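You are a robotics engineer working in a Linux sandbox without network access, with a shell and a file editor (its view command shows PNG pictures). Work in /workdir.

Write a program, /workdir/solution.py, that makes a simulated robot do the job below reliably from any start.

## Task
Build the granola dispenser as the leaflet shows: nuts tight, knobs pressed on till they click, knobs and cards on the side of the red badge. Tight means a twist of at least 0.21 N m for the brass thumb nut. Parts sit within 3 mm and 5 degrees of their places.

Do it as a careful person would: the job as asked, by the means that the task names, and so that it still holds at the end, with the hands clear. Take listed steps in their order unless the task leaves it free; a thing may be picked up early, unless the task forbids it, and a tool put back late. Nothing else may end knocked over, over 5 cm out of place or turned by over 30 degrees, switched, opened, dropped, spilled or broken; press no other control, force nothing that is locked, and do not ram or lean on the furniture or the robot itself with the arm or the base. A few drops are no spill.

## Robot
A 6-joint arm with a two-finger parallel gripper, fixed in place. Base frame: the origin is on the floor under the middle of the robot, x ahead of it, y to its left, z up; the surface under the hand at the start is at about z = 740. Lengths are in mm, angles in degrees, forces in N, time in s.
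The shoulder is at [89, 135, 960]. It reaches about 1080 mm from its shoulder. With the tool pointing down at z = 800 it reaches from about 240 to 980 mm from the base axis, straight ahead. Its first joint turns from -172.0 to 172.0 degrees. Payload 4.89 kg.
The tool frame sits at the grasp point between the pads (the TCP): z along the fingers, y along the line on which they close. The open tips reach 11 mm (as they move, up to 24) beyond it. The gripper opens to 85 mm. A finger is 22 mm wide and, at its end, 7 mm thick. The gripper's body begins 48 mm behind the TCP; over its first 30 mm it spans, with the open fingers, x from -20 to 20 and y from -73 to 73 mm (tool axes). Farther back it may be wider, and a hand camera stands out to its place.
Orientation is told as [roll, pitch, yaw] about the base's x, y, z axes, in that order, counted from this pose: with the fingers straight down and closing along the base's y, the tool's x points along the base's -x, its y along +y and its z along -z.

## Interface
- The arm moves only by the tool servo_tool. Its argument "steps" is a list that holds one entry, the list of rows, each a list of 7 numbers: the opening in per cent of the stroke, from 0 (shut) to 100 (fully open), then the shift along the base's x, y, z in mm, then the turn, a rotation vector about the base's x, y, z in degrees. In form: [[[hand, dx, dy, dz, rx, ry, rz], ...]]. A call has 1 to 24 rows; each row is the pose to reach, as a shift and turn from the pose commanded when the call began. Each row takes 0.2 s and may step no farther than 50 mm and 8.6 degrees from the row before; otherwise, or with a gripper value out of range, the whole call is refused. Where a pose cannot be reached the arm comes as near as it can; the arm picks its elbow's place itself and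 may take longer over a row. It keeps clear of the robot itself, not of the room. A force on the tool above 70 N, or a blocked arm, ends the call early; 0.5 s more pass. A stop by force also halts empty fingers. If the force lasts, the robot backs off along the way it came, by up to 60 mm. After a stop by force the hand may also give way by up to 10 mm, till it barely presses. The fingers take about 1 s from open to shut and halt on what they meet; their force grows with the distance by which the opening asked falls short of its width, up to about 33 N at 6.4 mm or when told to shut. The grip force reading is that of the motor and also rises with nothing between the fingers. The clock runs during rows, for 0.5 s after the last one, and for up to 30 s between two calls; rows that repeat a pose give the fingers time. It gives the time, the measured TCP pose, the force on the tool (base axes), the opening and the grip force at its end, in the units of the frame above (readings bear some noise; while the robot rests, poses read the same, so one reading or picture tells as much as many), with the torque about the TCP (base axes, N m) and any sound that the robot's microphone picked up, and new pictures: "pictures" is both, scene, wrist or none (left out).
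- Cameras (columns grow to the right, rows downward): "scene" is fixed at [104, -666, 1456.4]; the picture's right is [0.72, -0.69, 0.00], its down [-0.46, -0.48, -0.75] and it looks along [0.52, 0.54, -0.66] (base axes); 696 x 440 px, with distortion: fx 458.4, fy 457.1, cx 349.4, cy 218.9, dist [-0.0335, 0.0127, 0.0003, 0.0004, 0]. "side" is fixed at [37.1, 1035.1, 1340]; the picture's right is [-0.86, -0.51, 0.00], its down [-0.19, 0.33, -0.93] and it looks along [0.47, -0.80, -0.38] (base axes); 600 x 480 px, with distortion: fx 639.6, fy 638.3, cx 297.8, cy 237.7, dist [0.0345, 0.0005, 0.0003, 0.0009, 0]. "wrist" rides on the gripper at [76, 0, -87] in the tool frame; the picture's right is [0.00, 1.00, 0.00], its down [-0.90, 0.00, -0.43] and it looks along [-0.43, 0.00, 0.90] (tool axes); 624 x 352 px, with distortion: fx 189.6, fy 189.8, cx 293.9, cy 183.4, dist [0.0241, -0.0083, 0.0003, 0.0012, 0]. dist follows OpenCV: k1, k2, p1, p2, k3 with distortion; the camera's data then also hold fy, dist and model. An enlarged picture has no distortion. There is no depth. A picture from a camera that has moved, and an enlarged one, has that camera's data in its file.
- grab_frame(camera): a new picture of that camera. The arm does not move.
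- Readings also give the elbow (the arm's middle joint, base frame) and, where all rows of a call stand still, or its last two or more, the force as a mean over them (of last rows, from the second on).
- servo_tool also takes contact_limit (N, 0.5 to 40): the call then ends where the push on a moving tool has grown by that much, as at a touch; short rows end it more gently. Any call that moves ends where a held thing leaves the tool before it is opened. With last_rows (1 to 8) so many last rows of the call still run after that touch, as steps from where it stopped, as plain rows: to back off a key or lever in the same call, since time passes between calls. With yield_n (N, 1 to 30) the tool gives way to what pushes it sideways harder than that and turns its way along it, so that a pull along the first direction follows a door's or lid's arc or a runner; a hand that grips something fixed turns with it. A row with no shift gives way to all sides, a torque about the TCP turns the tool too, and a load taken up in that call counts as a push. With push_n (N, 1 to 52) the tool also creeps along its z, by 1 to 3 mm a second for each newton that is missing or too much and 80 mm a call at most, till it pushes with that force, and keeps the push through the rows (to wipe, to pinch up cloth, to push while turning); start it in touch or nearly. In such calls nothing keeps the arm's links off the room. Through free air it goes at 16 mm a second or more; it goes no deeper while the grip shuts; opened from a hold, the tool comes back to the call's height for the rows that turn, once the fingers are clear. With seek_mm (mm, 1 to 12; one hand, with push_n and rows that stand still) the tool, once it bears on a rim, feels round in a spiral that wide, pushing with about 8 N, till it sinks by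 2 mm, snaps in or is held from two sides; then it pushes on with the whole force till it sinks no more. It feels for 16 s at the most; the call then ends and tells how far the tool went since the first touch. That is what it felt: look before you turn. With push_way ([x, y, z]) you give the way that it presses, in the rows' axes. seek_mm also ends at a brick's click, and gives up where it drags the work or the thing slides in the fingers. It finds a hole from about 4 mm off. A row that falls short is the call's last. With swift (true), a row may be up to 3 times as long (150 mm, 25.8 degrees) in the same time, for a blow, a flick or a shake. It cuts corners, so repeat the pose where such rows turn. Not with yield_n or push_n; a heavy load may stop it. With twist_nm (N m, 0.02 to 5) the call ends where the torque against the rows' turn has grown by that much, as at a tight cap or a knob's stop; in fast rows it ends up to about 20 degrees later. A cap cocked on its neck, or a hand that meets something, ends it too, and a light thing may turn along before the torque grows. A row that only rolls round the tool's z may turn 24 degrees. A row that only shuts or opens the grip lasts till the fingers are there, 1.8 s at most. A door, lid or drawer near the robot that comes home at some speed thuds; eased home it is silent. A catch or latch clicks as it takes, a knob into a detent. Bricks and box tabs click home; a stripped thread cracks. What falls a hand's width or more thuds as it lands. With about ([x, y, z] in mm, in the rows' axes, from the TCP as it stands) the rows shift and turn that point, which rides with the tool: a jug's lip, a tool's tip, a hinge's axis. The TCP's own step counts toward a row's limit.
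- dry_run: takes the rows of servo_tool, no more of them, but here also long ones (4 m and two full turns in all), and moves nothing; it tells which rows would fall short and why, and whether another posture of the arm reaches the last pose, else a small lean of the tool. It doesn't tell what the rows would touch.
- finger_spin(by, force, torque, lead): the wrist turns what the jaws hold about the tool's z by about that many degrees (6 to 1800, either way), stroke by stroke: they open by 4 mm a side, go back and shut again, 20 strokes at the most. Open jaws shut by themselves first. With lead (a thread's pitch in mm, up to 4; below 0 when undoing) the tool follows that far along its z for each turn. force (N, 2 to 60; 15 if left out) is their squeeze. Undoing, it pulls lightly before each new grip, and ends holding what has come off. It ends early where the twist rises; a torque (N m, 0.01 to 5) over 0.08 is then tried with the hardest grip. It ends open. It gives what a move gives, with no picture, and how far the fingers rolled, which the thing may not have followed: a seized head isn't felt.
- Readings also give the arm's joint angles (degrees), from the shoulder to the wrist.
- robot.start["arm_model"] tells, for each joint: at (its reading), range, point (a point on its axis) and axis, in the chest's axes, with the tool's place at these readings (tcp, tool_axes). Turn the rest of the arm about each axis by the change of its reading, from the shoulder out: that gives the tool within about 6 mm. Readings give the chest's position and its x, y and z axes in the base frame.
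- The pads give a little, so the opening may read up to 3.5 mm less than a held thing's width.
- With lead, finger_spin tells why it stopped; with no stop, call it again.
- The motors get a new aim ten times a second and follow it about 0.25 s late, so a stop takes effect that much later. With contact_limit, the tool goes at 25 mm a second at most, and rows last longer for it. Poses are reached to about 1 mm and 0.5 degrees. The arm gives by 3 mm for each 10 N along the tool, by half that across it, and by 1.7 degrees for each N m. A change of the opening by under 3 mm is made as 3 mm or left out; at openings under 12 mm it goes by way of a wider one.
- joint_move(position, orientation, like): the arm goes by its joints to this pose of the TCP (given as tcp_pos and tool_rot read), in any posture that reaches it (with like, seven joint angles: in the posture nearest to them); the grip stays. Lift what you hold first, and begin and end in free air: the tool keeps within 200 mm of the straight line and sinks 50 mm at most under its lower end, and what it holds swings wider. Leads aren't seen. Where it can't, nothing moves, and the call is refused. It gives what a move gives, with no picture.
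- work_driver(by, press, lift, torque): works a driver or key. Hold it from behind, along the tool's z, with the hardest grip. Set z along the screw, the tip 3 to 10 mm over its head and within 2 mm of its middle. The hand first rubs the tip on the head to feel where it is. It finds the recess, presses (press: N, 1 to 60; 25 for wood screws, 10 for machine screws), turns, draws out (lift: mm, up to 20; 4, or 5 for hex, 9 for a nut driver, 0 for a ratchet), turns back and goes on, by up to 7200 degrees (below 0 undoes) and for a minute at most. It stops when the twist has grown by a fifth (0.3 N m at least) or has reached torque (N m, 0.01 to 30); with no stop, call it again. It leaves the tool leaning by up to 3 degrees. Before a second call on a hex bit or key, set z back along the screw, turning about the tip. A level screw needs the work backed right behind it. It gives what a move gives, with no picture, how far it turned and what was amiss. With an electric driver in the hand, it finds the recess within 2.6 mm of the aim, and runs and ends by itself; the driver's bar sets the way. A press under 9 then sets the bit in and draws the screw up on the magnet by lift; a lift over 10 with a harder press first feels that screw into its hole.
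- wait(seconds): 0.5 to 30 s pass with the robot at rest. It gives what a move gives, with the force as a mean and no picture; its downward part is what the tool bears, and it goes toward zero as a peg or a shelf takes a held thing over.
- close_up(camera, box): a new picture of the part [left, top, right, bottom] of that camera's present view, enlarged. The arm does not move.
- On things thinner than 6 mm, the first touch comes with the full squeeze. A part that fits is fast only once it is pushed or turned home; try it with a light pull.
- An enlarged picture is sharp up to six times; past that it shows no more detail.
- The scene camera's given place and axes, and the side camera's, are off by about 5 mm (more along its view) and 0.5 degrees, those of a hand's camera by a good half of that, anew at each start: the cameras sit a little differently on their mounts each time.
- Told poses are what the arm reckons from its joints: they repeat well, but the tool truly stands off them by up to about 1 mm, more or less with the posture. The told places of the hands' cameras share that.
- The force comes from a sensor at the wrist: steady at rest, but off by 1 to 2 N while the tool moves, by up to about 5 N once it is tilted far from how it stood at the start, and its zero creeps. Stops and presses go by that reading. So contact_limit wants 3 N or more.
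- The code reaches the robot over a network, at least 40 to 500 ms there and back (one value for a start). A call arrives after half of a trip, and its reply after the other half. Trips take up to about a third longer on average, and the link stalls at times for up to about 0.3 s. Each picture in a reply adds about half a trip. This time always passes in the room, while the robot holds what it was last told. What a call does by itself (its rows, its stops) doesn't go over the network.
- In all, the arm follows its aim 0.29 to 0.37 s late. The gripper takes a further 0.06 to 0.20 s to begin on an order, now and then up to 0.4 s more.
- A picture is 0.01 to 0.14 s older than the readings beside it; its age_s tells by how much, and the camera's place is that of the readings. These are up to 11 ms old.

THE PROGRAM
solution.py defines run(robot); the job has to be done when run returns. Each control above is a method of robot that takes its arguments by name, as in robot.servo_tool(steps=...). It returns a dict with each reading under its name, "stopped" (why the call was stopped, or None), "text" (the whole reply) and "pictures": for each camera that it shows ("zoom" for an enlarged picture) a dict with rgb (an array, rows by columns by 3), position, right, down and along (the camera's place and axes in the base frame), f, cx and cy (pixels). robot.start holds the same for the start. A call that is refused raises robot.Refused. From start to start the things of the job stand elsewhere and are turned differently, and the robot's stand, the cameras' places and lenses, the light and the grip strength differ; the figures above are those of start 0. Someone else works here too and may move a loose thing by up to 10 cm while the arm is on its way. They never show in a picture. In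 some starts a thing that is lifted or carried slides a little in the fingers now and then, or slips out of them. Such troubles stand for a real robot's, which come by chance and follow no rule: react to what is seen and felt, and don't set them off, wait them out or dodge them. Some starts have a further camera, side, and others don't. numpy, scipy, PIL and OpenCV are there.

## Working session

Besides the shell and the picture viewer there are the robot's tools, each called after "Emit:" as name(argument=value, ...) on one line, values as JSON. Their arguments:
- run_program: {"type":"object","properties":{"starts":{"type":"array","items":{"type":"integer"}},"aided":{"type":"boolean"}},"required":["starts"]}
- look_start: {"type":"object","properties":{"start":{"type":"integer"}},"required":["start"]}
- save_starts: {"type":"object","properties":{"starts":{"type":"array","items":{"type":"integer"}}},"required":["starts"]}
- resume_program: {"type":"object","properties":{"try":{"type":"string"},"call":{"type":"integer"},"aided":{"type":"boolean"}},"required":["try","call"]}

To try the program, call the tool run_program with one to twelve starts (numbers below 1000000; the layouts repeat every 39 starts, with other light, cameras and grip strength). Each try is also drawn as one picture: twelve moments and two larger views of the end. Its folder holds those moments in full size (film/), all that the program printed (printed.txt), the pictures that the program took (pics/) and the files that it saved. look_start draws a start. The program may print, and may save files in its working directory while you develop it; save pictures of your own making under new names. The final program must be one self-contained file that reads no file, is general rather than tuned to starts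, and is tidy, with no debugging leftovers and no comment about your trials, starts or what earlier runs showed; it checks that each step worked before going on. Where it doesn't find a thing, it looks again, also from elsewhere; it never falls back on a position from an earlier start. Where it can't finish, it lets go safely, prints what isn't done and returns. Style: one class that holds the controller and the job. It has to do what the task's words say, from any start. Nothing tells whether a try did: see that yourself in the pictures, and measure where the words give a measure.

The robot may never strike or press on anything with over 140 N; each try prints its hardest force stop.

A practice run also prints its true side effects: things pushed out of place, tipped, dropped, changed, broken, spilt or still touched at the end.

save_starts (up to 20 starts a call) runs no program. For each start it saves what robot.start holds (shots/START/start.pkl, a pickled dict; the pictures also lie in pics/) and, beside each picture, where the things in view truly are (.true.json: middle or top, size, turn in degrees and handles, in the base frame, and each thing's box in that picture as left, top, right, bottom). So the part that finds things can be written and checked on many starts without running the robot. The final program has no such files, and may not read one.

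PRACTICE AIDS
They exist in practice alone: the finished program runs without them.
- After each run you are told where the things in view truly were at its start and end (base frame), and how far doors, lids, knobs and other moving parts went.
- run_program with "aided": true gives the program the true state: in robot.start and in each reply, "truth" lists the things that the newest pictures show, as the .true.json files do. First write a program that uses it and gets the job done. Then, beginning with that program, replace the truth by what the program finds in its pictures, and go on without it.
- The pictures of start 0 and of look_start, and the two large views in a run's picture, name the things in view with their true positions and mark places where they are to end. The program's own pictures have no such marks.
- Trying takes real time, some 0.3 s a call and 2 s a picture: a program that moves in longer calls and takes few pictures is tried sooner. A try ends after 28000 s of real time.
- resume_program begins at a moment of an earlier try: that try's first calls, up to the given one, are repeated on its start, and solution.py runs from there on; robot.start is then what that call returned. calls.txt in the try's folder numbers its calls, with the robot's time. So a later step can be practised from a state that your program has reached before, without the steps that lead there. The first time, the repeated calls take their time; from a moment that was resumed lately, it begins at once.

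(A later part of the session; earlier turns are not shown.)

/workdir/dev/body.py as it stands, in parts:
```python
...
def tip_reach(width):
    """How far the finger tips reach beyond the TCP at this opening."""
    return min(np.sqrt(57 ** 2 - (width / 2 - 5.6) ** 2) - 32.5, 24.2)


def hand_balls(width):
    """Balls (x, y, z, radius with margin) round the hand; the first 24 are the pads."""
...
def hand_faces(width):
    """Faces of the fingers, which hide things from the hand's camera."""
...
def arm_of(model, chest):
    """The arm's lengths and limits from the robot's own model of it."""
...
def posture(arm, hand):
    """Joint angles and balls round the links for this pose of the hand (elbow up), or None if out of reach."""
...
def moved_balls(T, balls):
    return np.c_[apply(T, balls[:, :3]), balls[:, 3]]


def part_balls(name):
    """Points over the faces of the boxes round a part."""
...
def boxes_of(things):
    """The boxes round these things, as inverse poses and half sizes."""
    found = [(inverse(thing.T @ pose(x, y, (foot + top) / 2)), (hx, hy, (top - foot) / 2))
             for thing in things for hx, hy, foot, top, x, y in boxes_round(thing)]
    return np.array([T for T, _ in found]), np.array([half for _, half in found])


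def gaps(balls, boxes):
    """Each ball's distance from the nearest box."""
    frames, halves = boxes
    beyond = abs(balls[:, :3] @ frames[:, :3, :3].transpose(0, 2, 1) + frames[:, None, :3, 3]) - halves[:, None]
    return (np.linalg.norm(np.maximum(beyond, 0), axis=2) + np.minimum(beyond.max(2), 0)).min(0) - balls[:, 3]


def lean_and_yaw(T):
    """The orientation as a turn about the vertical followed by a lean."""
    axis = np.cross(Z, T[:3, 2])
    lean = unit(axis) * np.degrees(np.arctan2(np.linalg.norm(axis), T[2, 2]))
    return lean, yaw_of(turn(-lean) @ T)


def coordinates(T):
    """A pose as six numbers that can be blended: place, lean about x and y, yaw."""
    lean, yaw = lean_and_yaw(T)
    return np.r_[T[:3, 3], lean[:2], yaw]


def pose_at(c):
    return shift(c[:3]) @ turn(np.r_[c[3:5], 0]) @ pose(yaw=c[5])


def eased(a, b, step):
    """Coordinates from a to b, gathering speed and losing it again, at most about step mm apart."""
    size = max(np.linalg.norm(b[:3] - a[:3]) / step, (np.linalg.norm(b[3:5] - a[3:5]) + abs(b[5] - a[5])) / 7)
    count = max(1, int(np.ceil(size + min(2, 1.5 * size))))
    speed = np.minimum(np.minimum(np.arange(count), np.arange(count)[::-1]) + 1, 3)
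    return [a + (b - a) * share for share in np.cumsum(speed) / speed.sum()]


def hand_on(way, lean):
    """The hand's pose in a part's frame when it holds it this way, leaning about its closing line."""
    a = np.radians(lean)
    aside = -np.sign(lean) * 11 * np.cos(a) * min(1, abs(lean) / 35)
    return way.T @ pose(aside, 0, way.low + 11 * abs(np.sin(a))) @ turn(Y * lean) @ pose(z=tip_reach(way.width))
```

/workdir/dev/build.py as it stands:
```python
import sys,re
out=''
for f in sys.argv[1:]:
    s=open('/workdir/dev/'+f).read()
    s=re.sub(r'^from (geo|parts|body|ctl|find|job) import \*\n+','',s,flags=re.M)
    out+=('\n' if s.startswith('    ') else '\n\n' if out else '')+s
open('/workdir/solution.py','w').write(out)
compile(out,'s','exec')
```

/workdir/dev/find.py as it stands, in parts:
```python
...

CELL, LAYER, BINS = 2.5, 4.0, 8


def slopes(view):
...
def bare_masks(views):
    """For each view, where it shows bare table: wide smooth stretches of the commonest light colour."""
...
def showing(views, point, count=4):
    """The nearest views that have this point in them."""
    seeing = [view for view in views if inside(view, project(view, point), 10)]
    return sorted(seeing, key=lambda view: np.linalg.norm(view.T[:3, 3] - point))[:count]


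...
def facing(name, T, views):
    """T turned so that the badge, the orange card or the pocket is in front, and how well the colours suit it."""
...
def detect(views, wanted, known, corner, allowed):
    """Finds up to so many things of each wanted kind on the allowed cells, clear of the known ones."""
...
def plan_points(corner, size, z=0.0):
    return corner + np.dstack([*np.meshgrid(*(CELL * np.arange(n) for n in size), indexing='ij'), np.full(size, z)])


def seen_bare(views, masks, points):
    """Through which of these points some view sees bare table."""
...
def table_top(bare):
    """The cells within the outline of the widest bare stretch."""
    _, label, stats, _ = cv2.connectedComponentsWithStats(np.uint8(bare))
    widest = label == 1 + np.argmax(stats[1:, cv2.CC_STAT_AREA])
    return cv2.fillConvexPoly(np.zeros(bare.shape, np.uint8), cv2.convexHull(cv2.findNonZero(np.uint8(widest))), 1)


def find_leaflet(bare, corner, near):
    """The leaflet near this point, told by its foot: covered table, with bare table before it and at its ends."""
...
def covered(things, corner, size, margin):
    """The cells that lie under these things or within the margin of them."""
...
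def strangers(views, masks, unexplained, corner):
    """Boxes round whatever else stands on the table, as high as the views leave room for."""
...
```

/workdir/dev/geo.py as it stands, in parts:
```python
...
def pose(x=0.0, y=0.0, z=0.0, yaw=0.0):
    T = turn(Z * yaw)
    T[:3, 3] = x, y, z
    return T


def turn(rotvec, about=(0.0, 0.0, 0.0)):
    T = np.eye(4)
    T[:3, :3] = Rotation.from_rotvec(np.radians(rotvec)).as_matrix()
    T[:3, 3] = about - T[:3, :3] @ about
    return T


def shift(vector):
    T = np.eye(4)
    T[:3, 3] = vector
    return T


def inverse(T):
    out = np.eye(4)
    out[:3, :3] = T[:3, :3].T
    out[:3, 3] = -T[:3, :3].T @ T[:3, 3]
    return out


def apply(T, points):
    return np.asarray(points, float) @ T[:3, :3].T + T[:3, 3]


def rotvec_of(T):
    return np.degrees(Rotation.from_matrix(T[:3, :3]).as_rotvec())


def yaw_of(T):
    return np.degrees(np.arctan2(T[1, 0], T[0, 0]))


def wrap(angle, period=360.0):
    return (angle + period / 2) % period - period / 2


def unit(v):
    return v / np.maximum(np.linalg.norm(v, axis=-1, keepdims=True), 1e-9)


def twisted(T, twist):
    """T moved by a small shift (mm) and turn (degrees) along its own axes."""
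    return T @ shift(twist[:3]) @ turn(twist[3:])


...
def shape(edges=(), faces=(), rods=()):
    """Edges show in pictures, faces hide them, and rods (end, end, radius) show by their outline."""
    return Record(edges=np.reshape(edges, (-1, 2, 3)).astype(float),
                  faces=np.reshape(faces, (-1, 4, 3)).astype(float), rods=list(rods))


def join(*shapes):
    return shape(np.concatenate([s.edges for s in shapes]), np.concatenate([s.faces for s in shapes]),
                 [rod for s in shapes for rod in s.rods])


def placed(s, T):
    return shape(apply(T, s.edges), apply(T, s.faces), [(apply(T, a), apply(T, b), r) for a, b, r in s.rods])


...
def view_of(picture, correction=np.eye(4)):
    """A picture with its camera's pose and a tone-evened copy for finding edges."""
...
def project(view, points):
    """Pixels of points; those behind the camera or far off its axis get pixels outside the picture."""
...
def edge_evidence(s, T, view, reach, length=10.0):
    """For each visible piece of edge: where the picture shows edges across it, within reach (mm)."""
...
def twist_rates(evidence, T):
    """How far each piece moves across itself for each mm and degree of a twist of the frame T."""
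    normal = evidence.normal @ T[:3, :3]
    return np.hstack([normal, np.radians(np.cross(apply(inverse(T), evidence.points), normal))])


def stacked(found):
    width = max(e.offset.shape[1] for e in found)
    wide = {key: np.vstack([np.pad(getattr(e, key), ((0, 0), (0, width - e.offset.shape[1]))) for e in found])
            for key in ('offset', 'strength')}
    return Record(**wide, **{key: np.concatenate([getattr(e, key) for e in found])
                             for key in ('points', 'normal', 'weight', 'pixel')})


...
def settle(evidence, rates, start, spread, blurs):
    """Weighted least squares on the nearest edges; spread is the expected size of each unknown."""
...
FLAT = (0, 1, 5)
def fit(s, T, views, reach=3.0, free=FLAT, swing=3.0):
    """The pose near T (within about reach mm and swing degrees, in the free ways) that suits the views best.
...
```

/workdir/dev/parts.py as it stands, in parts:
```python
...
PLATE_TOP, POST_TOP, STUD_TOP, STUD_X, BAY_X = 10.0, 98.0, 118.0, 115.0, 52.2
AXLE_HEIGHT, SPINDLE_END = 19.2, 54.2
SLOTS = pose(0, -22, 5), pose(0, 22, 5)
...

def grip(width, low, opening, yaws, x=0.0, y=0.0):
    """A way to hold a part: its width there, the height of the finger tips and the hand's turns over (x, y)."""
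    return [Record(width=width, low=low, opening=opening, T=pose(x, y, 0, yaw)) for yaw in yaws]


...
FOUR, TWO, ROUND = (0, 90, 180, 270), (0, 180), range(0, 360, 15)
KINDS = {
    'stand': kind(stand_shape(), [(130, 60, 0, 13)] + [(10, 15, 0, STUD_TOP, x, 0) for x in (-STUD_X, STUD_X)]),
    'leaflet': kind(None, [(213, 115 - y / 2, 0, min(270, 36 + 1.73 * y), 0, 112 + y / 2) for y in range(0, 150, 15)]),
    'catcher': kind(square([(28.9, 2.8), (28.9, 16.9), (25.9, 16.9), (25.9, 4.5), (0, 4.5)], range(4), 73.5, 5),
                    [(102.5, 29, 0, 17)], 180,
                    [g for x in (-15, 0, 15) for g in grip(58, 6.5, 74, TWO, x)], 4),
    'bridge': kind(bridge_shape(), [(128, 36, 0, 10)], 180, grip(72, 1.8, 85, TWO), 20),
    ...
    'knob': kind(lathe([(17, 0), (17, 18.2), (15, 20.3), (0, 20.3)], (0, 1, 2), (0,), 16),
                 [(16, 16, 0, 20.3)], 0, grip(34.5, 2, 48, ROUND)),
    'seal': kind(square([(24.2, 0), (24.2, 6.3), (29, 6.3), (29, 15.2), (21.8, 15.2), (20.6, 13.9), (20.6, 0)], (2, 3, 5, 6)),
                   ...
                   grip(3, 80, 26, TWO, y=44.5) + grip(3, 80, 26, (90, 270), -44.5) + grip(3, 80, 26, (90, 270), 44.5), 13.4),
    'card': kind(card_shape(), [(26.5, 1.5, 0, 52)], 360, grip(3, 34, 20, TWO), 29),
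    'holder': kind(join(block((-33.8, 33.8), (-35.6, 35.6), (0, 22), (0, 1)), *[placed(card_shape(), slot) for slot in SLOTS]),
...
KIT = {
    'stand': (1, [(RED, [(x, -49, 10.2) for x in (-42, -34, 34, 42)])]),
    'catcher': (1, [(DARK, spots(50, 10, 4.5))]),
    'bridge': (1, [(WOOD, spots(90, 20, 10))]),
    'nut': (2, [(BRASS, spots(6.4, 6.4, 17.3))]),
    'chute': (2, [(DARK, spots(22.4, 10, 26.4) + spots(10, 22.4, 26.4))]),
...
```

View /tmp/a.png

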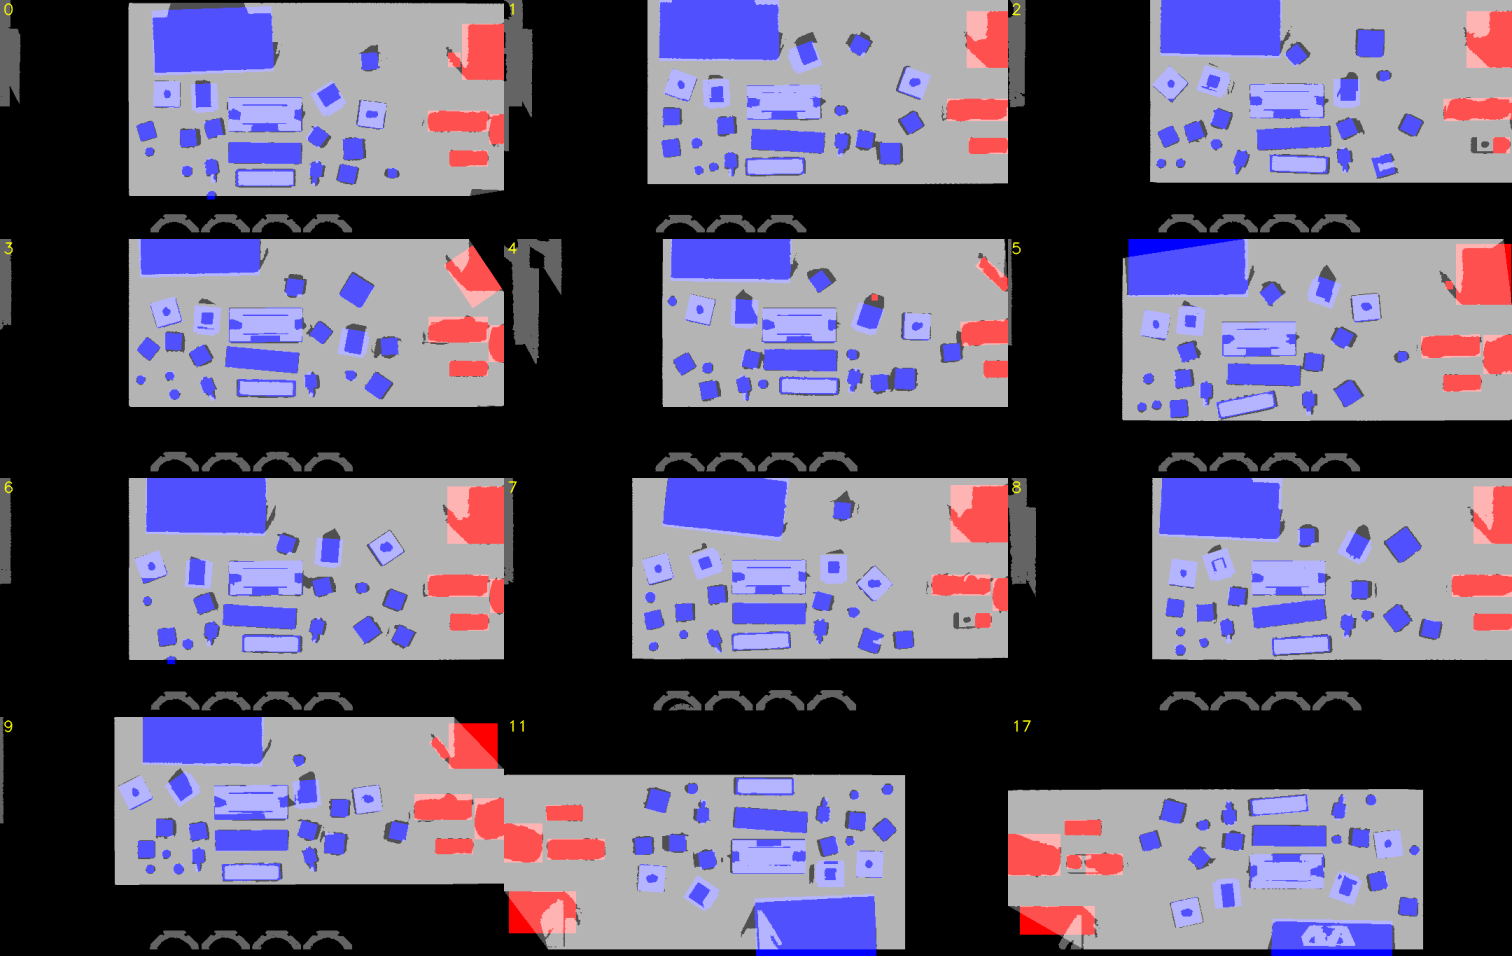

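```bash
cd /workdir/dev; cat > ctl.py <<'E'
from find import *


TABLE = 740.0                   # the table's height until it has been measured
SKY = 110.0                     # all that is loose is lower than this
SURE = 0.52                     # the share of its edges that a thing has to show
LEANS = (0, 15, -15, 25, -25, 35, -35, 45, -45, 55, -55)


class Trouble(Exception):
    """A step did not work out."""


class DispenserBuilder:
    """Drives the arm and builds the granola dispenser."""

    def __init__(self, robot):
        self.robot = robot
        self.arm = arm_of(robot.start['arm_model'], np.array(robot.start['chest position']))
        self.note(robot.start)
        self.aim = self.hand.copy()
        self.opening = self.width
        self.lens = view_of(robot.start['pictures']['wrist'])
        self.mount = inverse(self.hand) @ self.lens.told
        self.correction = np.eye(4)
        self.table = TABLE
        self.things = [Record(kind='stranger', T=pose(800, 0, TABLE), boxes=[(600, 1200, 0, 290, 0, 0)], home=None)]
        self.held = self.top = None
        self.built = {}

    # ------------------------------------------------------------ moving

    def note(self, reply):
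        self.hand = shift(reply['tcp_pos'])
        self.hand[:3, :3] = Rotation.from_euler('xyz', reply['tool_rot'], degrees=True).as_matrix()
        self.width, self.force = reply['width'], np.array(reply['ft_force'])
        self.reply = reply
        return reply

    def servo(self, poses, **options):
        """Sends the hand through these poses; returns why it stopped early, or None."""
        while poses:
            rows = []
            for T in poses[:24]:
                rotvec = rotvec_of(T @ inverse(self.aim))
                if np.linalg.norm(rotvec) > 165:
                    break
                rows.append([self.opening / 0.85, *(T[:3, 3] - self.aim[:3, 3]), *rotvec])
            rows = np.round(rows, 3)
            rows[:, 0] = np.clip(rows[:, 0], 0, 100)
            reply = self.note(self.robot.servo_tool(steps=[rows.tolist()], pictures='none', **options))
            if reply['stopped'] or 'push_n' in options:
                log('   stopped:', reply['stopped'] and reply['stopped'][:90], self.force, heard(reply))  # dev
                self.aim = self.hand.copy()
                return reply['stopped']
            if heard(reply): log('   heard', heard(reply))  # dev
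            self.aim, poses = poses[len(rows) - 1], poses[len(rows):]
        return None

    def ends(self, goal):
        a, b = coordinates(self.aim), coordinates(goal)
        b[5] = a[5] + wrap(b[5] - a[5])
        return a, b

    def line(self, goal, step=30.0):
        return self.servo([pose_at(c) for c in eased(*self.ends(goal), step)] + [goal])

    def feel(self, goal, limit=4.0):
        """Creeps toward goal; tells whether something was touched on the way."""
        a, b = self.ends(goal)
        count = int(np.clip(max(np.linalg.norm(b[:3] - a[:3]), np.linalg.norm(b[3:] - a[3:])) / 2, 1, 24))
        return bool(self.servo([pose_at(c) for c in np.linspace(a, b, count + 1)[1:]], contact_limit=limit))

    def set_opening(self, width):
        self.opening = width
        self.servo([self.aim])

    def trim(self, goal, tolerance=0.35):
        """Takes out what the joints' friction left of the way to goal; returns the lead that the aim needs."""
        for _ in range(3):
            miss, twist = goal[:3, 3] - self.hand[:3, 3], rotvec_of(goal @ inverse(self.hand))
            if np.linalg.norm(miss) < tolerance and np.linalg.norm(twist) < 0.25 or np.linalg.norm(miss) > 4:
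                break
            self.servo([shift(0.8 * miss) @ turn(0.8 * twist, self.aim[:3, 3]) @ self.aim] * 2)
        return self.aim @ inverse(self.hand)

    # ------------------------------------------------------------ finding clear ways

    def obstacles(self, *but):
        return boxes_of([t for t in self.things if t is not self.held and not any(t is other for other in but)])

    def room(self, hand, width, boxes, load=None, floor=0.0):
        """Least gap of the pads and of all else to the boxes and the table; None if out of reach."""
        arm = posture(self.arm, hand)
        if arm is None:
            return None
        balls = np.vstack([moved_balls(hand, hand_balls(width)), arm.balls] + ([] if load is None else [moved_balls(hand, load)]))
        gap = np.minimum(gaps(balls, boxes), balls[:, 2] - balls[:, 3] - self.table - floor)
        return gap[:24].min(), gap[24:].min()

    def route(self, start, goal, width, load=None):
        """Corners of a clear way from start to goal: up, across above all that is loose, and down."""
        boxes = self.obstacles()
        a, b = coordinates(start), coordinates(goal)
        ends = [self.room(T, width, boxes, load) for T in (start, goal)]
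        if ends[1] is None:
            return None
        need = [min(end) - 1 if end else -np.inf for end in ends]
        arms = [posture(self.arm, T) for T in (start, goal)]
        expected = wrap(b[5] - a[5]) if arms[0] is None else (arms[1].joints - arms[0].joints) @ (1, 0, 0, 0, 0, -1)
        b[5] = a[5] + expected + wrap(b[5] - a[5] - expected)

        def clear(p, q, least, floor=0.0):
            count = 2 + int(np.linalg.norm(q[:3] - p[:3]) / 15 + (np.linalg.norm(q[3:5] - p[3:5]) + abs(q[5] - p[5])) / 8)
            rooms = (self.room(pose_at(c), width, boxes, load, floor) for c in np.linspace(q, p, count)[:-1])
            return all(room is not None and min(room) >= least for room in rooms)

        def raised(c, height):
            top = c.copy()
            top[2] = max(height, c[2])
            for _ in range(25):
                if posture(self.arm, pose_at(top)):
                    break
                top[:2] -= 10 * unit(top[:2] - self.arm.root[:2])
            return top

        for least in (20, 8):
            for height in np.arange(min(a[2], b[2]), self.table + 560, 20):
                over_a, over_b = raised(a, height), raised(b, height)
                if not (clear(b, over_a, least, SKY - least) if False else True):
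                    continue
                middle = raised((over_a + over_b) / 2, height)
                for way in ([over_a, over_b], [over_a, middle, over_b]):
                    if all(clear(p, q, least, SKY - 10) and clear(p, p, least, SKY - 10) for p, q in zip(way, way[1:])) \
                            and clear(a, over_a, min(need[0], 4)) and clear(over_b, b, min(need[1], 4)):
                        return [a] + way + [b]
        return None

    def travel(self, goal, opening=None):
        """Takes the hand, and what it holds, to goal by a clear way."""
        width = self.width if opening is None else max(opening, self.width)
        load = self.held and moved_balls(inverse(self.held.grasp), part_balls(self.held.kind))
        corners = self.route(self.aim, goal, width, load)
        if corners is None:
            raise Trouble('no clear way for the arm')
        legs = [[pose_at(c) for c in eased(p, q, 30 if self.held else 42)] for p, q in zip(corners, corners[1:]) if abs(q - p).max() > 1e-6]
        if opening is not None and opening != self.opening:
            if self.aim[2, 3] < self.table + 280 and len(legs) > 1 and self.servo(legs.pop(0)):
                raise Trouble('the arm was stopped on its way up')
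            self.opening = opening
        stopped = self.servo(sum(legs, []) + [goal])
        if stopped:
            raise Trouble('the arm was stopped on its way: ' + stopped)

    # ------------------------------------------------------------ looking

    def look(self, points=None):
        """A picture from the hand's camera, enlarged to these points or to the part that the fingers leave free."""
        size = np.array(self.lens.size)
        if points is None:
            middle, half = np.array([self.lens.c[0], size[1] / 4 + 10]), size / 4
        else:
            self.lens.T = self.hand @ self.mount @ self.correction
            pixels = np.clip(project(self.lens, points), 0, size)
            half = size / 2 * np.clip(((np.ptp(pixels, axis=0) + 16) / size).max(), 1 / 6, 1)
            middle = np.clip((pixels.min(0) + pixels.max(0)) / 2, half, size - half)
        box = [int(v) for v in np.r_[middle - half, middle + half]]
        view = view_of(self.robot.close_up(camera='wrist', box=box)['pictures']['zoom'], self.correction)
        view.hand, view.fingers = view.told @ inverse(self.mount), hand_faces(self.width)
        view.blockers = apply(view.hand, view.fingers)
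        if self.held:
            self.held.T = view.hand @ inverse(self.held.grasp)
        return view

    def look_at(self, *things):
        if self.held:
            self.held.T = self.hand @ inverse(self.held.grasp)
        return self.look(np.vstack([apply(t.T, part_balls(t.kind)[:, :3]) for t in things]))

    def screen(self, view, thing):
        """Tells the view what may hide this thing."""
        near = [t for t in self.things if t is not thing and t.kind in KIT | {'card': 0} and np.linalg.norm((t.T - thing.T)[:2, 3]) < 170]
        view.blockers = np.concatenate([apply(view.hand, view.fingers)] + [apply(t.T, KINDS[t.kind].shape.faces) for t in near])
        return view

    def measure(self, thing, views, reach=3.0, free=None):
        """Corrects the place of a standing thing from these views; tells whether they show it there."""
        kind = KINDS[thing.kind]
        T, score = fit(kind.shape, thing.T, [self.screen(view, thing) for view in views], reach, free or (FLAT if kind.period else (0, 1)))
        log('   measure', thing.kind, 'moved', fmt(inverse(thing.T) @ T), round(score, 2), keep=(thing.kind, views[-1], T))  # dev
        if score >= SURE:
            thing.T = T
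        return score >= SURE

    def vantage(self, point, height, yaw=0.0, tilt=0.0):
        """A pose from which the camera sees the point from that height, as nearly from above as the arm allows."""
        inward = np.cross(unit((point - self.arm.root) * (1, 1, 0)), Z)
        boxes = self.obstacles()
        for rise, slant in itertools.product((0, 60, 130), range(0, 50, 4)):
            hand = (shift(point) @ turn(inward * slant) @ pose(yaw=yaw) @ turn(Y * tilt)
                    @ pose(z=(height + rise) / np.cos(np.radians(slant))) @ turn(Y * 5) @ shift(-self.mount[:3, 3]))
            room = self.room(hand, self.width, boxes, floor=SKY - 10)
            if room and min(room) > 20 and posture(self.arm, hand).joints[2] > 25:
                return hand
        return None

    def scan(self, sights, thing=None):
        """Pictures from all of these vantages (point, height, yaw, tilt) that the arm can get to."""
        views = []
        for sight in sights:
            hand = self.vantage(*sight)
            if hand is not None and self.route(self.aim, hand, self.width) is not None:
                self.travel(hand, 0)
                views.append(self.look_at(thing) if thing else self.look())
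        return views
E
python3 - <<'E'
s=open('/workdir/dev/ctl.py').read()
s=s.replace('''                if not (clear(b, over_a, least, SKY - least) if False else True):
                    continue
''','')
open('/workdir/dev/ctl.py','w').write(s)
E
cat > job.py <<'E'
    # ------------------------------------------------------------ finding the kit

    @property
    def corner(self):
        return np.array([*PLAN_CORNER, self.table])

    def all(self, name):
        return [thing for thing in self.things if thing.kind == name]

    def sweep(self, aside=0.0):
        """Pictures of all the table that the arm can reach, row by row."""
        rows = [[(x + aside / 2, y + aside) for y in (range(600, -601, -300), range(-450, 451, 300))[row % 2]]
                for row, x in enumerate(range(340, 1000, 160))]
        return self.scan([(np.array([*point, self.table]), 450) for point in sum(rows, [])])

    def survey(self):
        """Finds the table, the kit's parts, the leaflet and whatever else stands about."""
        views, found = [], []
        for aside in (0, 110):
            views += self.sweep(aside)
            masks = bare_masks(views)
            bare = seen_bare(views, masks, plan_points(self.corner, PLAN_SIZE))
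            self.top = table_top(bare)
            found = detect(views, {name: count for name, (count, _) in KIT.items()}, [], self.corner, grown(self.top, 15))
            missing = [name for name, (count, _) in KIT.items() if sum(t.kind == name for t in found) < count]
            if not missing:
                break
        if 'stand' in missing or 'bridge' in missing:
            raise Trouble('not found: ' + ', '.join(missing))
        stand = next(thing for thing in found if thing.kind == 'stand')
        found += find_leaflet(bare | covered(found, self.corner, PLAN_SIZE, 4), self.corner, stand.T[:3, 3])
        found += strangers(views, masks, self.top & ~bare & ~covered(found, self.corner, PLAN_SIZE, 18), self.corner)
        found += [Record(kind='card', T=holder.T @ slot, slot=slot) for holder in found if holder.kind == 'holder' for slot in SLOTS]
        for thing in found:
            thing.home = None
        self.things = found
        log('found', [(t.kind, *t.T[:2, 3].round(), round(yaw_of(t.T))) for t in found])  # dev
        return views

    def calibrate(self):
        """Learns how the camera truly sits on the hand, and the table's height, by seeing the bridge from all sides."""
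        bridge, = self.all('bridge')
        form = KINDS['bridge'].shape
        for _ in range(3):
            sights = [(0, 0, 380), (0, 30, 270), (0, -25, 270), (90, 0, 270), (170, 0, 270), (0, 0, 250), (-90, 0, 270)]
            views = self.scan([(bridge.T[:3, 3], height, yaw, tilt) for yaw, tilt, height in sights], bridge)
            T, correction, score = calibration(form, bridge.T, views)
            log('calibration', fmt(T), fmt(correction), round(score, 2), len(views))  # dev
            scores = [fit(form, T, [view], 1.0)[1] for view in views]
            log('  views', np.array(scores))  # dev
            if len(views) >= 5 and min(scores) > SURE:
                break
            self.find_again(bridge)
        else:
            raise Trouble('the camera could not be calibrated')
        rise = T[2, 3] - self.table
        self.correction, self.table = correction, T[2, 3]
        for thing in self.things:
            thing.T = pose(z=rise) @ thing.T
        bridge.T = pose(*T[:3, 3], yaw_of(T))

    def settle_places(self, views):
        """Corrects the places of the things found before the camera was calibrated."""
        for view in views:
            view.T = view.told @ self.correction
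        for thing in self.things:
            if thing.kind in KIT and thing.kind != 'bridge':
                T, score = fit(KINDS[thing.kind].shape, thing.T, showing(views, thing.T[:3, 3]), 8, FLAT if KINDS[thing.kind].period else (0, 1))
                thing.T = T if score > 0.3 else thing.T
        self.sort_cards()
        stand, = self.all('stand')
        if not self.measure(stand, self.scan([(stand.T[:3, 3] + Z * 40, 290, yaw) for yaw in (0, 90)], stand), 4):
            raise Trouble('the stand is not where it was found')

    def sort_cards(self):
        for card in self.all('card'):
            if card.slot is not None:
                card.T = self.all('holder')[0].T @ card.slot

    def find_again(self, thing):
        """Looks for a thing that isn't where it was thought to be: round that place, then everywhere."""
        if thing.kind == 'card':
            thing, = self.all('holder')
        last = np.array([*thing.T[:2, 3], self.table])
        log('find again', thing.kind, last)  # dev
        known = [t for t in self.things if t is not thing and t.kind == thing.kind]
        for wide in (False, True):
            views = self.sweep() if wide else self.scan([(last + (x, y, 0), 400) for x, y in ((-70, 90), (70, 90), (70, -90), (-70, -90))])
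            near = np.linalg.norm(plan_points(self.corner, PLAN_SIZE) - last, axis=2) < (2000 if wide else 220)
            found = detect(views, {thing.kind: 1}, known, self.corner, grown(self.top, 15) & near)
            if found:
                thing.T = found[0].T
                log('  found at', fmt(thing.T), round(found[0].merit, 2))  # dev
                self.sort_cards()
                return
        raise Trouble(f'the {thing.kind} is lost')

    # ------------------------------------------------------------ choosing grips

    def comfort(self, hands, width, boxes):
        """A cost for standing at these poses that grows as things come near; None if one can't be taken."""
        rooms = []
        for hand in hands:
            rooms.append(self.room(hand, width, boxes))
            if rooms[-1] is None or min(rooms[-1]) < 0:
                return None
        joints = np.array([posture(self.arm, hand).joints for hand in hands])
        return (max(0, 10 - min(room[1] for room in rooms)) + 2 * max(0, 3 - min(room[0] for room in rooms))
                + max(0, 28 - joints[:, 2].min()) / 3 + abs(joints[0, 5]) / 50)

    def choose(self, part, goals, leans=LEANS, out=Z):
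        """The best way to hold the part so that it can go to one of the goals, coming from the side out."""
        boxes, plans = self.obstacles(part), []
        approach = KINDS[part.kind].depth + 25
        for lean in leans:
            extra = 0.4 * abs(abs(lean) - abs(leans[0]))
            if plans and min(plan.cost for plan in plans) < extra:
                break
            for way in KINDS[part.kind].grips:
                grasp = hand_on(way, lean)
                cost = self.comfort([shift(Z * rise) @ part.T @ grasp for rise in (0, 30, 60, hover_of(way))], way.opening, boxes)
                for goal in goals(grasp) if cost is not None else ():
                    put = goal @ grasp
                    more = self.comfort([put, shift(out * approach) @ put, shift(Z * 70) @ put], way.opening - 2, boxes)
                    if more is not None:
                        more += np.linalg.norm(lean_and_yaw(put)[0]) / 10 + extra + way.cost
                        plans.append(Record(way=way, lean=lean, grasp=grasp, goal=goal, cost=cost + more))
        return min(plans, key=lambda plan: plan.cost, default=None)

    # ------------------------------------------------------------ picking up

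    def sighted(self, part, reach):
        """Corrects the part's place from a new picture; tells whether it is there and faces as was thought."""
        view = self.look_at(part)
        if not self.measure(part, [view], reach):
            return False
        if part.kind == 'hopper':
            before, part.T = part.T, facing('hopper', part.T, [view])[0]
            return abs(wrap(yaw_of(part.T) - yaw_of(before))) < 45
        return True

    def take(self, part, plan):
        """Takes the part up as planned; tells whether it is now in the hand."""
        way, top = plan.way, max(box[3] for box in KINDS[part.kind].boxes)
        hover = shift(Z * hover_of(way))
        self.travel(hover @ part.T @ plan.grasp, way.opening)
        high = self.aim
        if self.sighted(part, 7):
            high = hover @ part.T @ plan.grasp
            self.line(high)
            close = shift(Z * (top - way.low + 8))
            if not self.feel(close @ part.T @ plan.grasp, 5) and self.sighted(part, 2.5):
                lead = self.trim(close @ part.T @ plan.grasp)
                if not self.feel(lead @ part.T @ plan.grasp, 5) and self.grip(part, way):
                    self.feel(shift(Z * (KINDS[part.kind].depth * (part.kind == 'card') + 12)) @ self.aim, 15)
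                    self.line(shift(Z * 30) @ self.aim, 12)
                    return self.holding()
        self.set_opening(way.opening)
        self.line(pose(z=high[2, 3] - self.aim[2, 3]) @ self.aim)
        return False

    def grip(self, part, way):
        """Shuts the fingers on the standing part and notes how it sits in them."""
        self.set_opening(0)
        log('   grip', self.width, self.reply['finger_force'], self.force)  # dev
        if abs(self.width - way.width + 1) > 2.6:
            return False
        view = self.look_at(part)
        self.measure(part, [view], 2.5)
        part.grasp, part.width, self.held = inverse(part.T) @ view.hand, self.width, part
        log('   grasp off plan', fmt(inverse(self.plan.grasp) @ part.grasp))  # dev
        part.look = self.seen_in_hand(view, inverse(part.grasp), 1.5)[0]
        return True

    def holding(self):
        if self.held and abs(self.width - self.held.width) > 1.5:
            log('   lost it: width', self.width, 'was', self.held.width)  # dev
            self.held.T, self.held = self.hand @ inverse(self.held.grasp), None
        return self.held is not None

    def seen_in_hand(self, view, guess, reach):
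        """The held part's pose in the hand's frame as this view shows it, and how well it shows it."""
        pads = pose(z=8 - tip_reach(self.width))
        form = placed(KINDS[self.held.kind].shape, inverse(pads) @ guess)
        view.blockers = apply(view.hand, view.fingers)
        moved, score = fit(form, view.hand @ pads, [view], reach, (0, 1, 2, 4) if reach < 3 else (0, 2, 4), 1.5 * reach)
        seen = inverse(view.hand) @ moved @ inverse(pads) @ guess
        log('   in hand', fmt(inverse(view.hand @ pads) @ moved), round(score, 2), keep=(self.held.kind, view, view.hand @ seen))  # dev
        return seen, score

    def check_grasp(self, view):
        """Follows the held part if it has slid in the fingers."""
        part = self.held
        seen, score = self.seen_in_hand(view, part.look, 1.5)
        if score < SURE + 0.1:
            wide = self.seen_in_hand(view, self.seen_in_hand(view, part.look, 9)[0], 1.5)
            seen, score = wide if wide[1] > score + 0.05 else (seen, score)
        if score >= SURE - 0.1:
            part.grasp, part.look = part.grasp @ part.look @ inverse(seen), seen
        part.T = view.hand @ inverse(part.grasp)

    # ------------------------------------------------------------ putting down

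    def line_up(self, support, place, out):
        """Brings the held part to 3 mm before its way in; returns the hand's pose with the part home, and the aim's lead."""
        part = self.held
        depth = KINDS[part.kind].depth
        over = shift(out * (depth + 30)) @ support.T @ place @ part.grasp
        aside = shift(unit(over[:3, 0] * (1, 1, 0)) * 45) @ over
        room = self.room(aside, self.width, self.obstacles(), moved_balls(inverse(part.grasp), part_balls(part.kind)))
        self.travel(aside if out[2] > 0.9 and room and min(room) > 8 else over)
        if not self.holding():
            raise Trouble(f'the {part.kind} slipped out of the fingers')
        view = self.look_at(part, support)
        self.check_grasp(view)
        self.measure(support, [view])
        back = shift(support.T[:3, 1] * 4 * (part.kind == 'lid'))
        self.line(back @ shift(out * (depth + 30)) @ support.T @ place @ part.grasp, 15)
        self.feel(back @ shift(out * (depth + 4)) @ support.T @ place @ part.grasp)
        if not self.holding():
            raise Trouble(f'the {part.kind} slipped out of the fingers')
        self.check_grasp(self.look_at(part))
        home = support.T @ place @ part.grasp
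        self.line(shift(out * (depth + 3)) @ home, 3)
        return home, self.trim(shift(out * (depth + 3)) @ home)

    def short_of(self, home, out=Z):
        return (self.hand[:3, 3] - home[:3, 3]) @ out

    def let_go(self, out=Z):
        part, self.held = self.held, None
        part.T = self.hand @ inverse(part.grasp)
        self.set_opening(min(85, self.width + 12))
        self.feel(shift(out * 25) @ self.aim, 6)
        self.line(shift(Z * 45) @ self.aim)

    def seat(self, support, place):
        """Lowers the held part into its place and lets go."""
        part = self.held
        home, lead = self.line_up(support, place, Z)
        self.feel(shift(-Z * (3 if part.kind != 'card' else -0.5)) @ lead @ home, 4)
        log('   short', self.hand[:3, 3] - home[:3, 3], self.force)  # dev
        if self.short_of(home) > 1.5:
            self.look_at(part, support)
            raise Trouble(f'the {part.kind} does not go in')
        self.let_go()

    def screw_on(self, support, place):
        """Sets the held nut on its stud and turns it tight."""
        home, lead = self.line_up(support, place, Z)
        self.feel(shift(-Z * 6) @ lead @ home, 4)
        log('   short', self.hand[:3, 3] - home[:3, 3], self.force)  # dev
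        for _ in range(5):
            reply = self.note(self.robot.finger_spin(by=1800, force=20, torque=0.3, lead=1.25))
            self.aim, self.opening = self.hand.copy(), self.width
            log('   spin', self.hand[:3, 3] - home[:3, 3], reply['fingers rolled'], reply['stopped'], reply['moment'])  # dev
            if reply['stopped']:
                break
        self.held = None
        self.line(shift(Z * 70) @ self.aim)
        if 'torque' not in (reply['stopped'] or '') or self.short_of(home) > 70 - 8.5:
            raise Trouble('the nut did not come tight')

    def press_on(self, support, place):
        """Presses the held knob on its spindle till it clicks."""
        out = (support.T @ place)[:3, 2]
        home, lead = self.line_up(support, place, out)
        for limit in (4, 4, 6, 8):
            self.feel(shift(-out * 7) @ lead @ home, limit)
            log('   short', self.short_of(home, out), self.force)  # dev
            if 'heard' in self.reply['text']:
                break
        else:
            raise Trouble('the knob did not click')
        self.feel(lead @ home, 5)
        log('   back', self.hand[:3, 3] - home[:3, 3], self.force)  # dev
        self.let_go(self.hand[:3, 2])

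    # ------------------------------------------------------------ the job

    def goals_for(self, name, goal):
        """The poses that are as good as goal for a part of this kind, for a given hold on it."""
        def goals(grasp):
            if name == 'knob':
                upright = max(range(360), key=lambda a: (goal @ pose(yaw=a) @ grasp)[2, 2])
                return [goal @ pose(yaw=upright + a) for a in (0, 20, -20, 40, -40)]
            return [goal @ pose(yaw=a) for a in range(0, 360, KINDS[name].period or 30)]
        return goals

    def step(self, name, side, on, place):
        """Does one step of the leaflet."""
        support = self.built.get((on, side)) or self.built[on, 0]
        stand = self.built['stand', 0]
        for _ in range(4):
            loose = [part for part in self.all(name) if part.home is None]
            if name == 'card':
                part = next(card for card in loose if card.slot is SLOTS[side > 0] or np.array_equal(card.slot, SLOTS[side > 0]))
            else:
                part = max(loose, key=lambda part: side * (inverse(stand.T) @ part.T)[0, 3])
            goal = support.T @ place
            leans = {'nut': (0,), 'knob': (45, 40, 50, 35, 55, -45, 30, 60)}.get(name, LEANS)
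            plan = self.choose(part, self.goals_for(name, goal), leans, goal[:3, 2])
            if plan is None:
                raise Trouble(f'no way to take the {name}')
            self.plan = plan  # dev
            log('STEP', name, side, 'lean', plan.lean, 'cost', round(plan.cost, 1), 'at', fmt(part.T), 't', self.reply['t'])  # dev
            if self.take(part, plan):
                break
            self.find_again(part)
        else:
            raise Trouble(f'the {name} could not be picked up')
        {'nut': self.screw_on, 'knob': self.press_on}.get(name, self.seat)(support, inverse(support.T) @ plan.goal)
        part.T = support.T @ place @ pose(z=-10 * (name == 'nut'))
        part.home, self.built[name, side] = (support, place), part
        if not self.measure(part, [self.look_at(part)]):
            log('   NOT SEEN in place')  # dev

    def run(self):
        views = self.survey()
        self.calibrate()
        self.settle_places(views)
        self.built['stand', 0], = self.all('stand')
        self.build()

    def build(self):
        for name, side, on, place in STEPS:
            if (name, side) not in self.built:
                checkpoint(self, name, side)  # dev
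                self.step(name, side, on, place)
E
python3 - <<'E'
s=open('/workdir/dev/parts.py').read()
s=s.replace("def grip(width, low, opening, yaws, x=0.0, y=0.0):","def grip(width, low, opening, yaws, x=0.0, y=0.0, cost=0.0):").replace("T=pose(x, y, 0, yaw)) for","T=pose(x, y, 0, yaw), cost=cost) for")
s=s.replace("grip(58, 6.5, 74, TWO, x)]","grip(58, 6.5, 74, TWO, x, cost=abs(x) / 5)]")
s=s.replace("grip(34.5, 2, 48, ROUND)),","grip(34.5, 2, 48, ROUND), KNOB_DEPTH),").replace("AXLE_HEIGHT, SPINDLE_END = 19.2, 54.2","AXLE_HEIGHT, SPINDLE_END, KNOB_DEPTH = 19.2, 54.2, 11.2")
s=s.replace("grip(3, 34, 20, TWO), 29)","grip(3, 34, 20, TWO), 29)")
s+='''
# The leaflet's steps: the part, its side as seen from the badge (-1 left, 1 right), what it goes on, and where on that.
STEPS = [('catcher', 0, 'stand', pose(z=11)), ('bridge', 0, 'stand', pose(z=POST_TOP))] + [
    (name, side, on, pose(side * x) @ place) for name, on, x, place in (
        ('nut', 'stand', STUD_X, pose(z=STUD_TOP)),
        ('chute', 'bridge', BAY_X, pose(z=-12.4)),
        ('housing', 'chute', 0, pose(z=28.9)),
        ('wheel', 'housing', 0, pose(z=32.6 - AXLE_HEIGHT)),
        ('knob', 'wheel', 0, pose(0, KNOB_DEPTH - SPINDLE_END, AXLE_HEIGHT) @ turn(X * 90)),
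        ('seal', 'housing', 0, pose(z=54.7)),
        ('hopper', 'seal', 0, pose(z=1.8)),
        ('card', 'hopper', 0, pose(0, -48.7, 76)),
        ('lid', 'hopper', 0, pose(z=97))) for side in (-1, 1)]
'''
open('/workdir/dev/parts.py','w').write(s)
s=open('/workdir/dev/body.py').read()
s+='''

def hover_of(way):
    """How far above its hold the hand waits and looks."""
    return max(60, 125 - way.low)
'''
open('/workdir/dev/body.py','w').write(s)
s=open('/workdir/dev/geo.py').read()
s+='''

def calibration(s, T, views):
    """Fits the shape's pose and the camera's place on the hand together; returns both and the share of edges borne out."""
    correction = np.eye(4)
    for reach, blurs in ((9, (4, 3, 2)), (6, (3, 2, 1)), (3, (1, 0.6, 0.4)), (1.5, (0.5, 0.3)), (1.5, (0.4, 0.3))):
        for view in views:
            view.T = view.told @ correction
        found = [(e, view) for view in views for e in [edge_evidence(s, T, view, reach)] if e]
        rates = np.vstack([np.hstack([twist_rates(e, T), -twist_rates(e, view.T)]) for e, view in found])
        x, score = settle(stacked([e for e, _ in found]), rates, np.zeros(12), (10, 10, 10, 1, 1, 5, 5, 5, 5, 1, 1, 1), blurs)
        T, correction = twisted(T, x[:6]), twisted(correction, x[6:])
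    return T, correction, score
'''
open('/workdir/dev/geo.py','w').write(s)
s=open('/workdir/dev/find.py').read()
s=s.replace("CELL, LAYER, BINS = 2.5, 4.0, 8\n","CELL, LAYER, BINS = 2.5, 4.0, 8\nPLAN_CORNER, PLAN_SIZE = (250, -900), (362, 720)\n")
s=s.replace("cv2.findNonZero(np.uint8(widest))), 1)\n","cv2.findNonZero(np.uint8(widest))), 1) > 0\n\n\ndef grown(cells, margin):\n    return cv2.dilate(np.uint8(cells), np.ones((1 + 2 * round(margin / CELL),) * 2)) > 0\n")
open('/workdir/dev/find.py','w').write(s)
E
cat > dbg.py <<'E'
import pickle, os, traceback
np.set_printoptions(precision=2,suppress=True,linewidth=170)
SAVE=[]; CALLS=[0]; LOG=[]
def fmt(T): return '%s r%s'%(T[:3,3],rotvec_of(T))
def heard(r): return [l for l in r['text'].split('\n') if l.startswith('heard')]
def log(*a,keep=None):
    tag=''
    if keep:
        v=Record(**{k:x for k,x in vars(keep[1]).items() if k!='tone'}); v.blockers=np.float32(v.blockers); SAVE.append((keep[0],v,keep[2])); tag=' #%d'%(len(SAVE)-1)
    line='%4d '%CALLS[0]+' '.join(str(x) for x in a).replace('np.float64','')+tag
    LOG.append(line); open('log.txt','a').write(line+'\n')
def checkpoint(j,name,side):
    d={k:v for k,v in vars(j).items() if k!='robot'}; d['reply']={k:v for k,v in j.reply.items() if k!='pictures'}
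    pickle.dump((CALLS[0],d),open('ck_%s%d.pkl'%(name,side),'wb')); log('checkpoint',name,side)
class Counting:
    def __init__(s,r): s.r=r; s.start=r.start; s.Refused=r.Refused
    def __getattr__(s,n):
        f=getattr(s.r,n)
        def g(**k): CALLS[0]+=1; return f(**k)
        return g
def run(robot):
    robot=Counting(robot); j=None
    try:
        if os.path.exists('/workdir/dev/RESUME'):
            CALLS[0],d=pickle.load(open('/workdir/runs/'+open('/workdir/dev/RESUME').read().strip(),'rb'))
            j=DispenserBuilder.__new__(DispenserBuilder); vars(j).update(d); j.robot=robot; j.build()
        else:
            j=DispenserBuilder(robot); j.run()
    except Exception: log(traceback.format_exc()); print(traceback.format_exc()[-600:])
    finally:
        pickle.dump(SAVE,open('save.pkl','wb'))
        print('built',len(j.built)-1,'of 20')
E
cat > mk.sh <<'E'
cd /workdir/dev; python3 build.py geo.py parts.py body.py find.py ctl.py job.py dbg.py
E
sh mk.sh; cat > feas.py <<'E'
import sys,time; sys.path.insert(0,'/workdir')
from solution import *
W=pickle.load(open('/workdir/dev/world.pkl','rb'))
for s,(things,top) in W.items():
    st=pickle.load(open(f'/workdir/shots/{s}/start.pkl','rb'))
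    j=DispenserBuilder(Record(start=st)); j.things=things+[Record(kind='card',T=h.T@sl,slot=sl) for h in things if h.kind=='holder' for sl in SLOTS]
    for t in j.things: t.home=None
    S,=j.all('stand'); j.built['stand',0]=S; out=[]; t0=time.time(); cur=j.aim
    for name,side,on,place in STEPS:
        sup=j.built.get((on,side)) or j.built[on,0]; loose=[p for p in j.all(name) if p.home is None]
        part=loose[0] if name=='card' else max(loose,key=lambda p:side*(inverse(S.T)@p.T)[0,3]); goal=sup.T@place
        leans={'nut':(0,),'knob':(45,40,50,35,55,-45,30,60)}.get(name,LEANS)
        pl=j.choose(part,j.goals_for(name,goal),leans,goal[:3,2])
        if pl is None: out.append('%s:NONE(%d,%d)'%(name,*part.T[:2,3]))
        else:
            hov=shift(Z*hover_of(pl.way))@part.T@pl.grasp; r1=j.route(cur,hov,pl.way.opening)
            j.held=part; over=shift(goal[:3,2]*(KINDS[name].depth+30))@pl.goal@pl.grasp
            r2=j.route(shift(Z*42)@part.T@pl.grasp,over,pl.way.width,moved_balls(inverse(pl.grasp),part_balls(name))); j.held=None; cur=shift(Z*70)@pl.goal@pl.grasp
            if pl.lean!=leans[0] or pl.cost>10+4.5*(name=='knob') or r1 is None or r2 is None: out.append('%s:%d/%.0f%s%s'%(name,pl.lean,pl.cost,'!1'*(r1 is None),'!2'*(r2 is None)))
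        part.T=goal@pose(z=-10*(name=='nut')); part.home=1; j.built[name,side]=part
    print(s,'%.0fs'%(time.time()-t0),' '.join(out))
E
python3 feas.py
```

```text
0 9s chute:-35/26 housing:-25/15
1 8s chute:-25/17 lid:-25/13
2 7s chute:-15/10 lid:-35/18
3 8s chute:15/12 seal:NONE(818,-247) lid:-25/13
4 8s nut:NONE(930,298) housing:-25/15 seal:-25/18 hopper:-15/8 lid:-15/13
5 7s lid:-15/8
6 8s chute:-15/10 lid:-25/13
7 7s housing:-35/20
8 9s hopper:-15/9 lid:-25/15
9 7s knob:NONE(997,-168) lid:-15/8
11 4s nut:NONE(874,-354) housing:-15/12 wheel:0/16 knob:NONE(893,-472) knob:-45/12!2 seal:NONE(750,-462)
17 5s nut:NONE(676,-554) knob:-45/6 knob:-45/7 seal:NONE(475,-531) lid:-15/9
```

Emit:
run_program(starts=[0])

```text
start 0: the program ran to its end; ended at 156 s after 83 calls; force stops 0; side effects: gd tray is still touched; picture: runs/013_start0/film.png
truly, at the start (base frame, mm): crumb catcher middle [520.0, -50.0, 748.0], turned -90.0 degrees; wooden bridge middle [608.0, -49.0, 745.0], turned -91.0 degrees; dispenser chute middle [696.0, 134.0, 758.0], turned -77.0 degrees; wheel housing middle [660.0, 225.0, 770.0], turned -88.0 degrees; hopper seal middle [686.0, 373.0, 747.0], turned 106.0 degrees; clear hopper middle [804.0, 166.0, 792.0], turned -88.0 degrees; hopper lid middle [818.0, 301.0, 754.0], turned -91.0 degrees; paddle wheel middle [546.0, 141.0, 759.0], turned -79.0 degrees; orange granola card middle [601.0, -365.0, 771.0], turned -87.0 degrees; dispenser chute middle [666.0, -236.0, 758.0], turned -126.0 degrees; wheel housing middle [936.0, -423.0, 770.0], turned -177.0 degrees; hopper seal middle [532.0, -344.0, 747.0], turned 78.0 degrees; clear hopper middle [798.0, -277.0, 792.0], turned -58.0 degrees; hopper lid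 middle [745.0, -430.0, 754.0], turned -98.0 degrees; paddle wheel middle [537.0, -230.0, 759.0], turned -98.0 degrees; teal muesli card middle [645.0, -363.0, 771.0], turned -87.0 degrees
truly, at the end (base frame, mm): crumb catcher middle [746.0, -48.0, 764.0], turned -90.0 degrees; wooden bridge middle [608.0, -49.0, 745.0], turned -91.0 degrees; dispenser chute middle [696.0, 134.0, 758.0], turned -77.0 degrees; wheel housing middle [660.0, 225.0, 770.0], turned -88.0 degrees; hopper seal middle [686.0, 373.0, 747.0], turned 106.0 degrees; clear hopper middle [804.0, 166.0, 792.0], turned -88.0 degrees; hopper lid middle [818.0, 301.0, 754.0], turned -91.0 degrees; paddle wheel middle [546.0, 141.0, 759.0], turned -79.0 degrees; orange granola card middle [601.0, -365.0, 771.0], turned -87.0 degrees; dispenser chute middle [666.0, -236.0, 758.0], turned -126.0 degrees; wheel housing middle [936.0, -423.0, 770.0], turned -177.0 degrees; hopper seal middle [532.0, -344.0, 747.0], turned 78.0 degrees; clear hopper middle [798.0, -277.0, 792.0], turned -58.0 degrees; hopper lid middle [745.0, -430.0, 754.0], turned -98.0 degrees; paddle wheel middle [537.0, -230.0, 759.0], turned -98.0 degrees; teal muesli card middle [645.0, -363.0, 771.0], turned -87.0 degrees
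~^^
  File "solution.py", line 1373, in run
    self.build()
    ~~~~~~~~~~^^
  File "solution.py", line 1379, in build
    self.step(name, side, on, place)
    ~~~~~~~~~^^^^^^^^^^^^^^^^^^^^^^^
  File "solution.py", line 1362, in step
    {'nut': self.screw_on, 'knob': self.press_on}.get(name, self.seat)(support, inverse(support.T) @ plan.goal)
    ~~~~~~~~~~~~~~~~~~~~~~~~~~~~~~~~~~~~~~~~~~~~~~~~~~~~~~~~~~~~~~~~~~^^^^^^^^^^^^^^^^^^^^^^^^^^^^^^^^^^^^^^^^^
  File "solution.py", line 1295, in seat
    raise Trouble(f'the {part.kind} does not go in')
<run_path>.Trouble: the catcher does not go in

built 0 of 20
```

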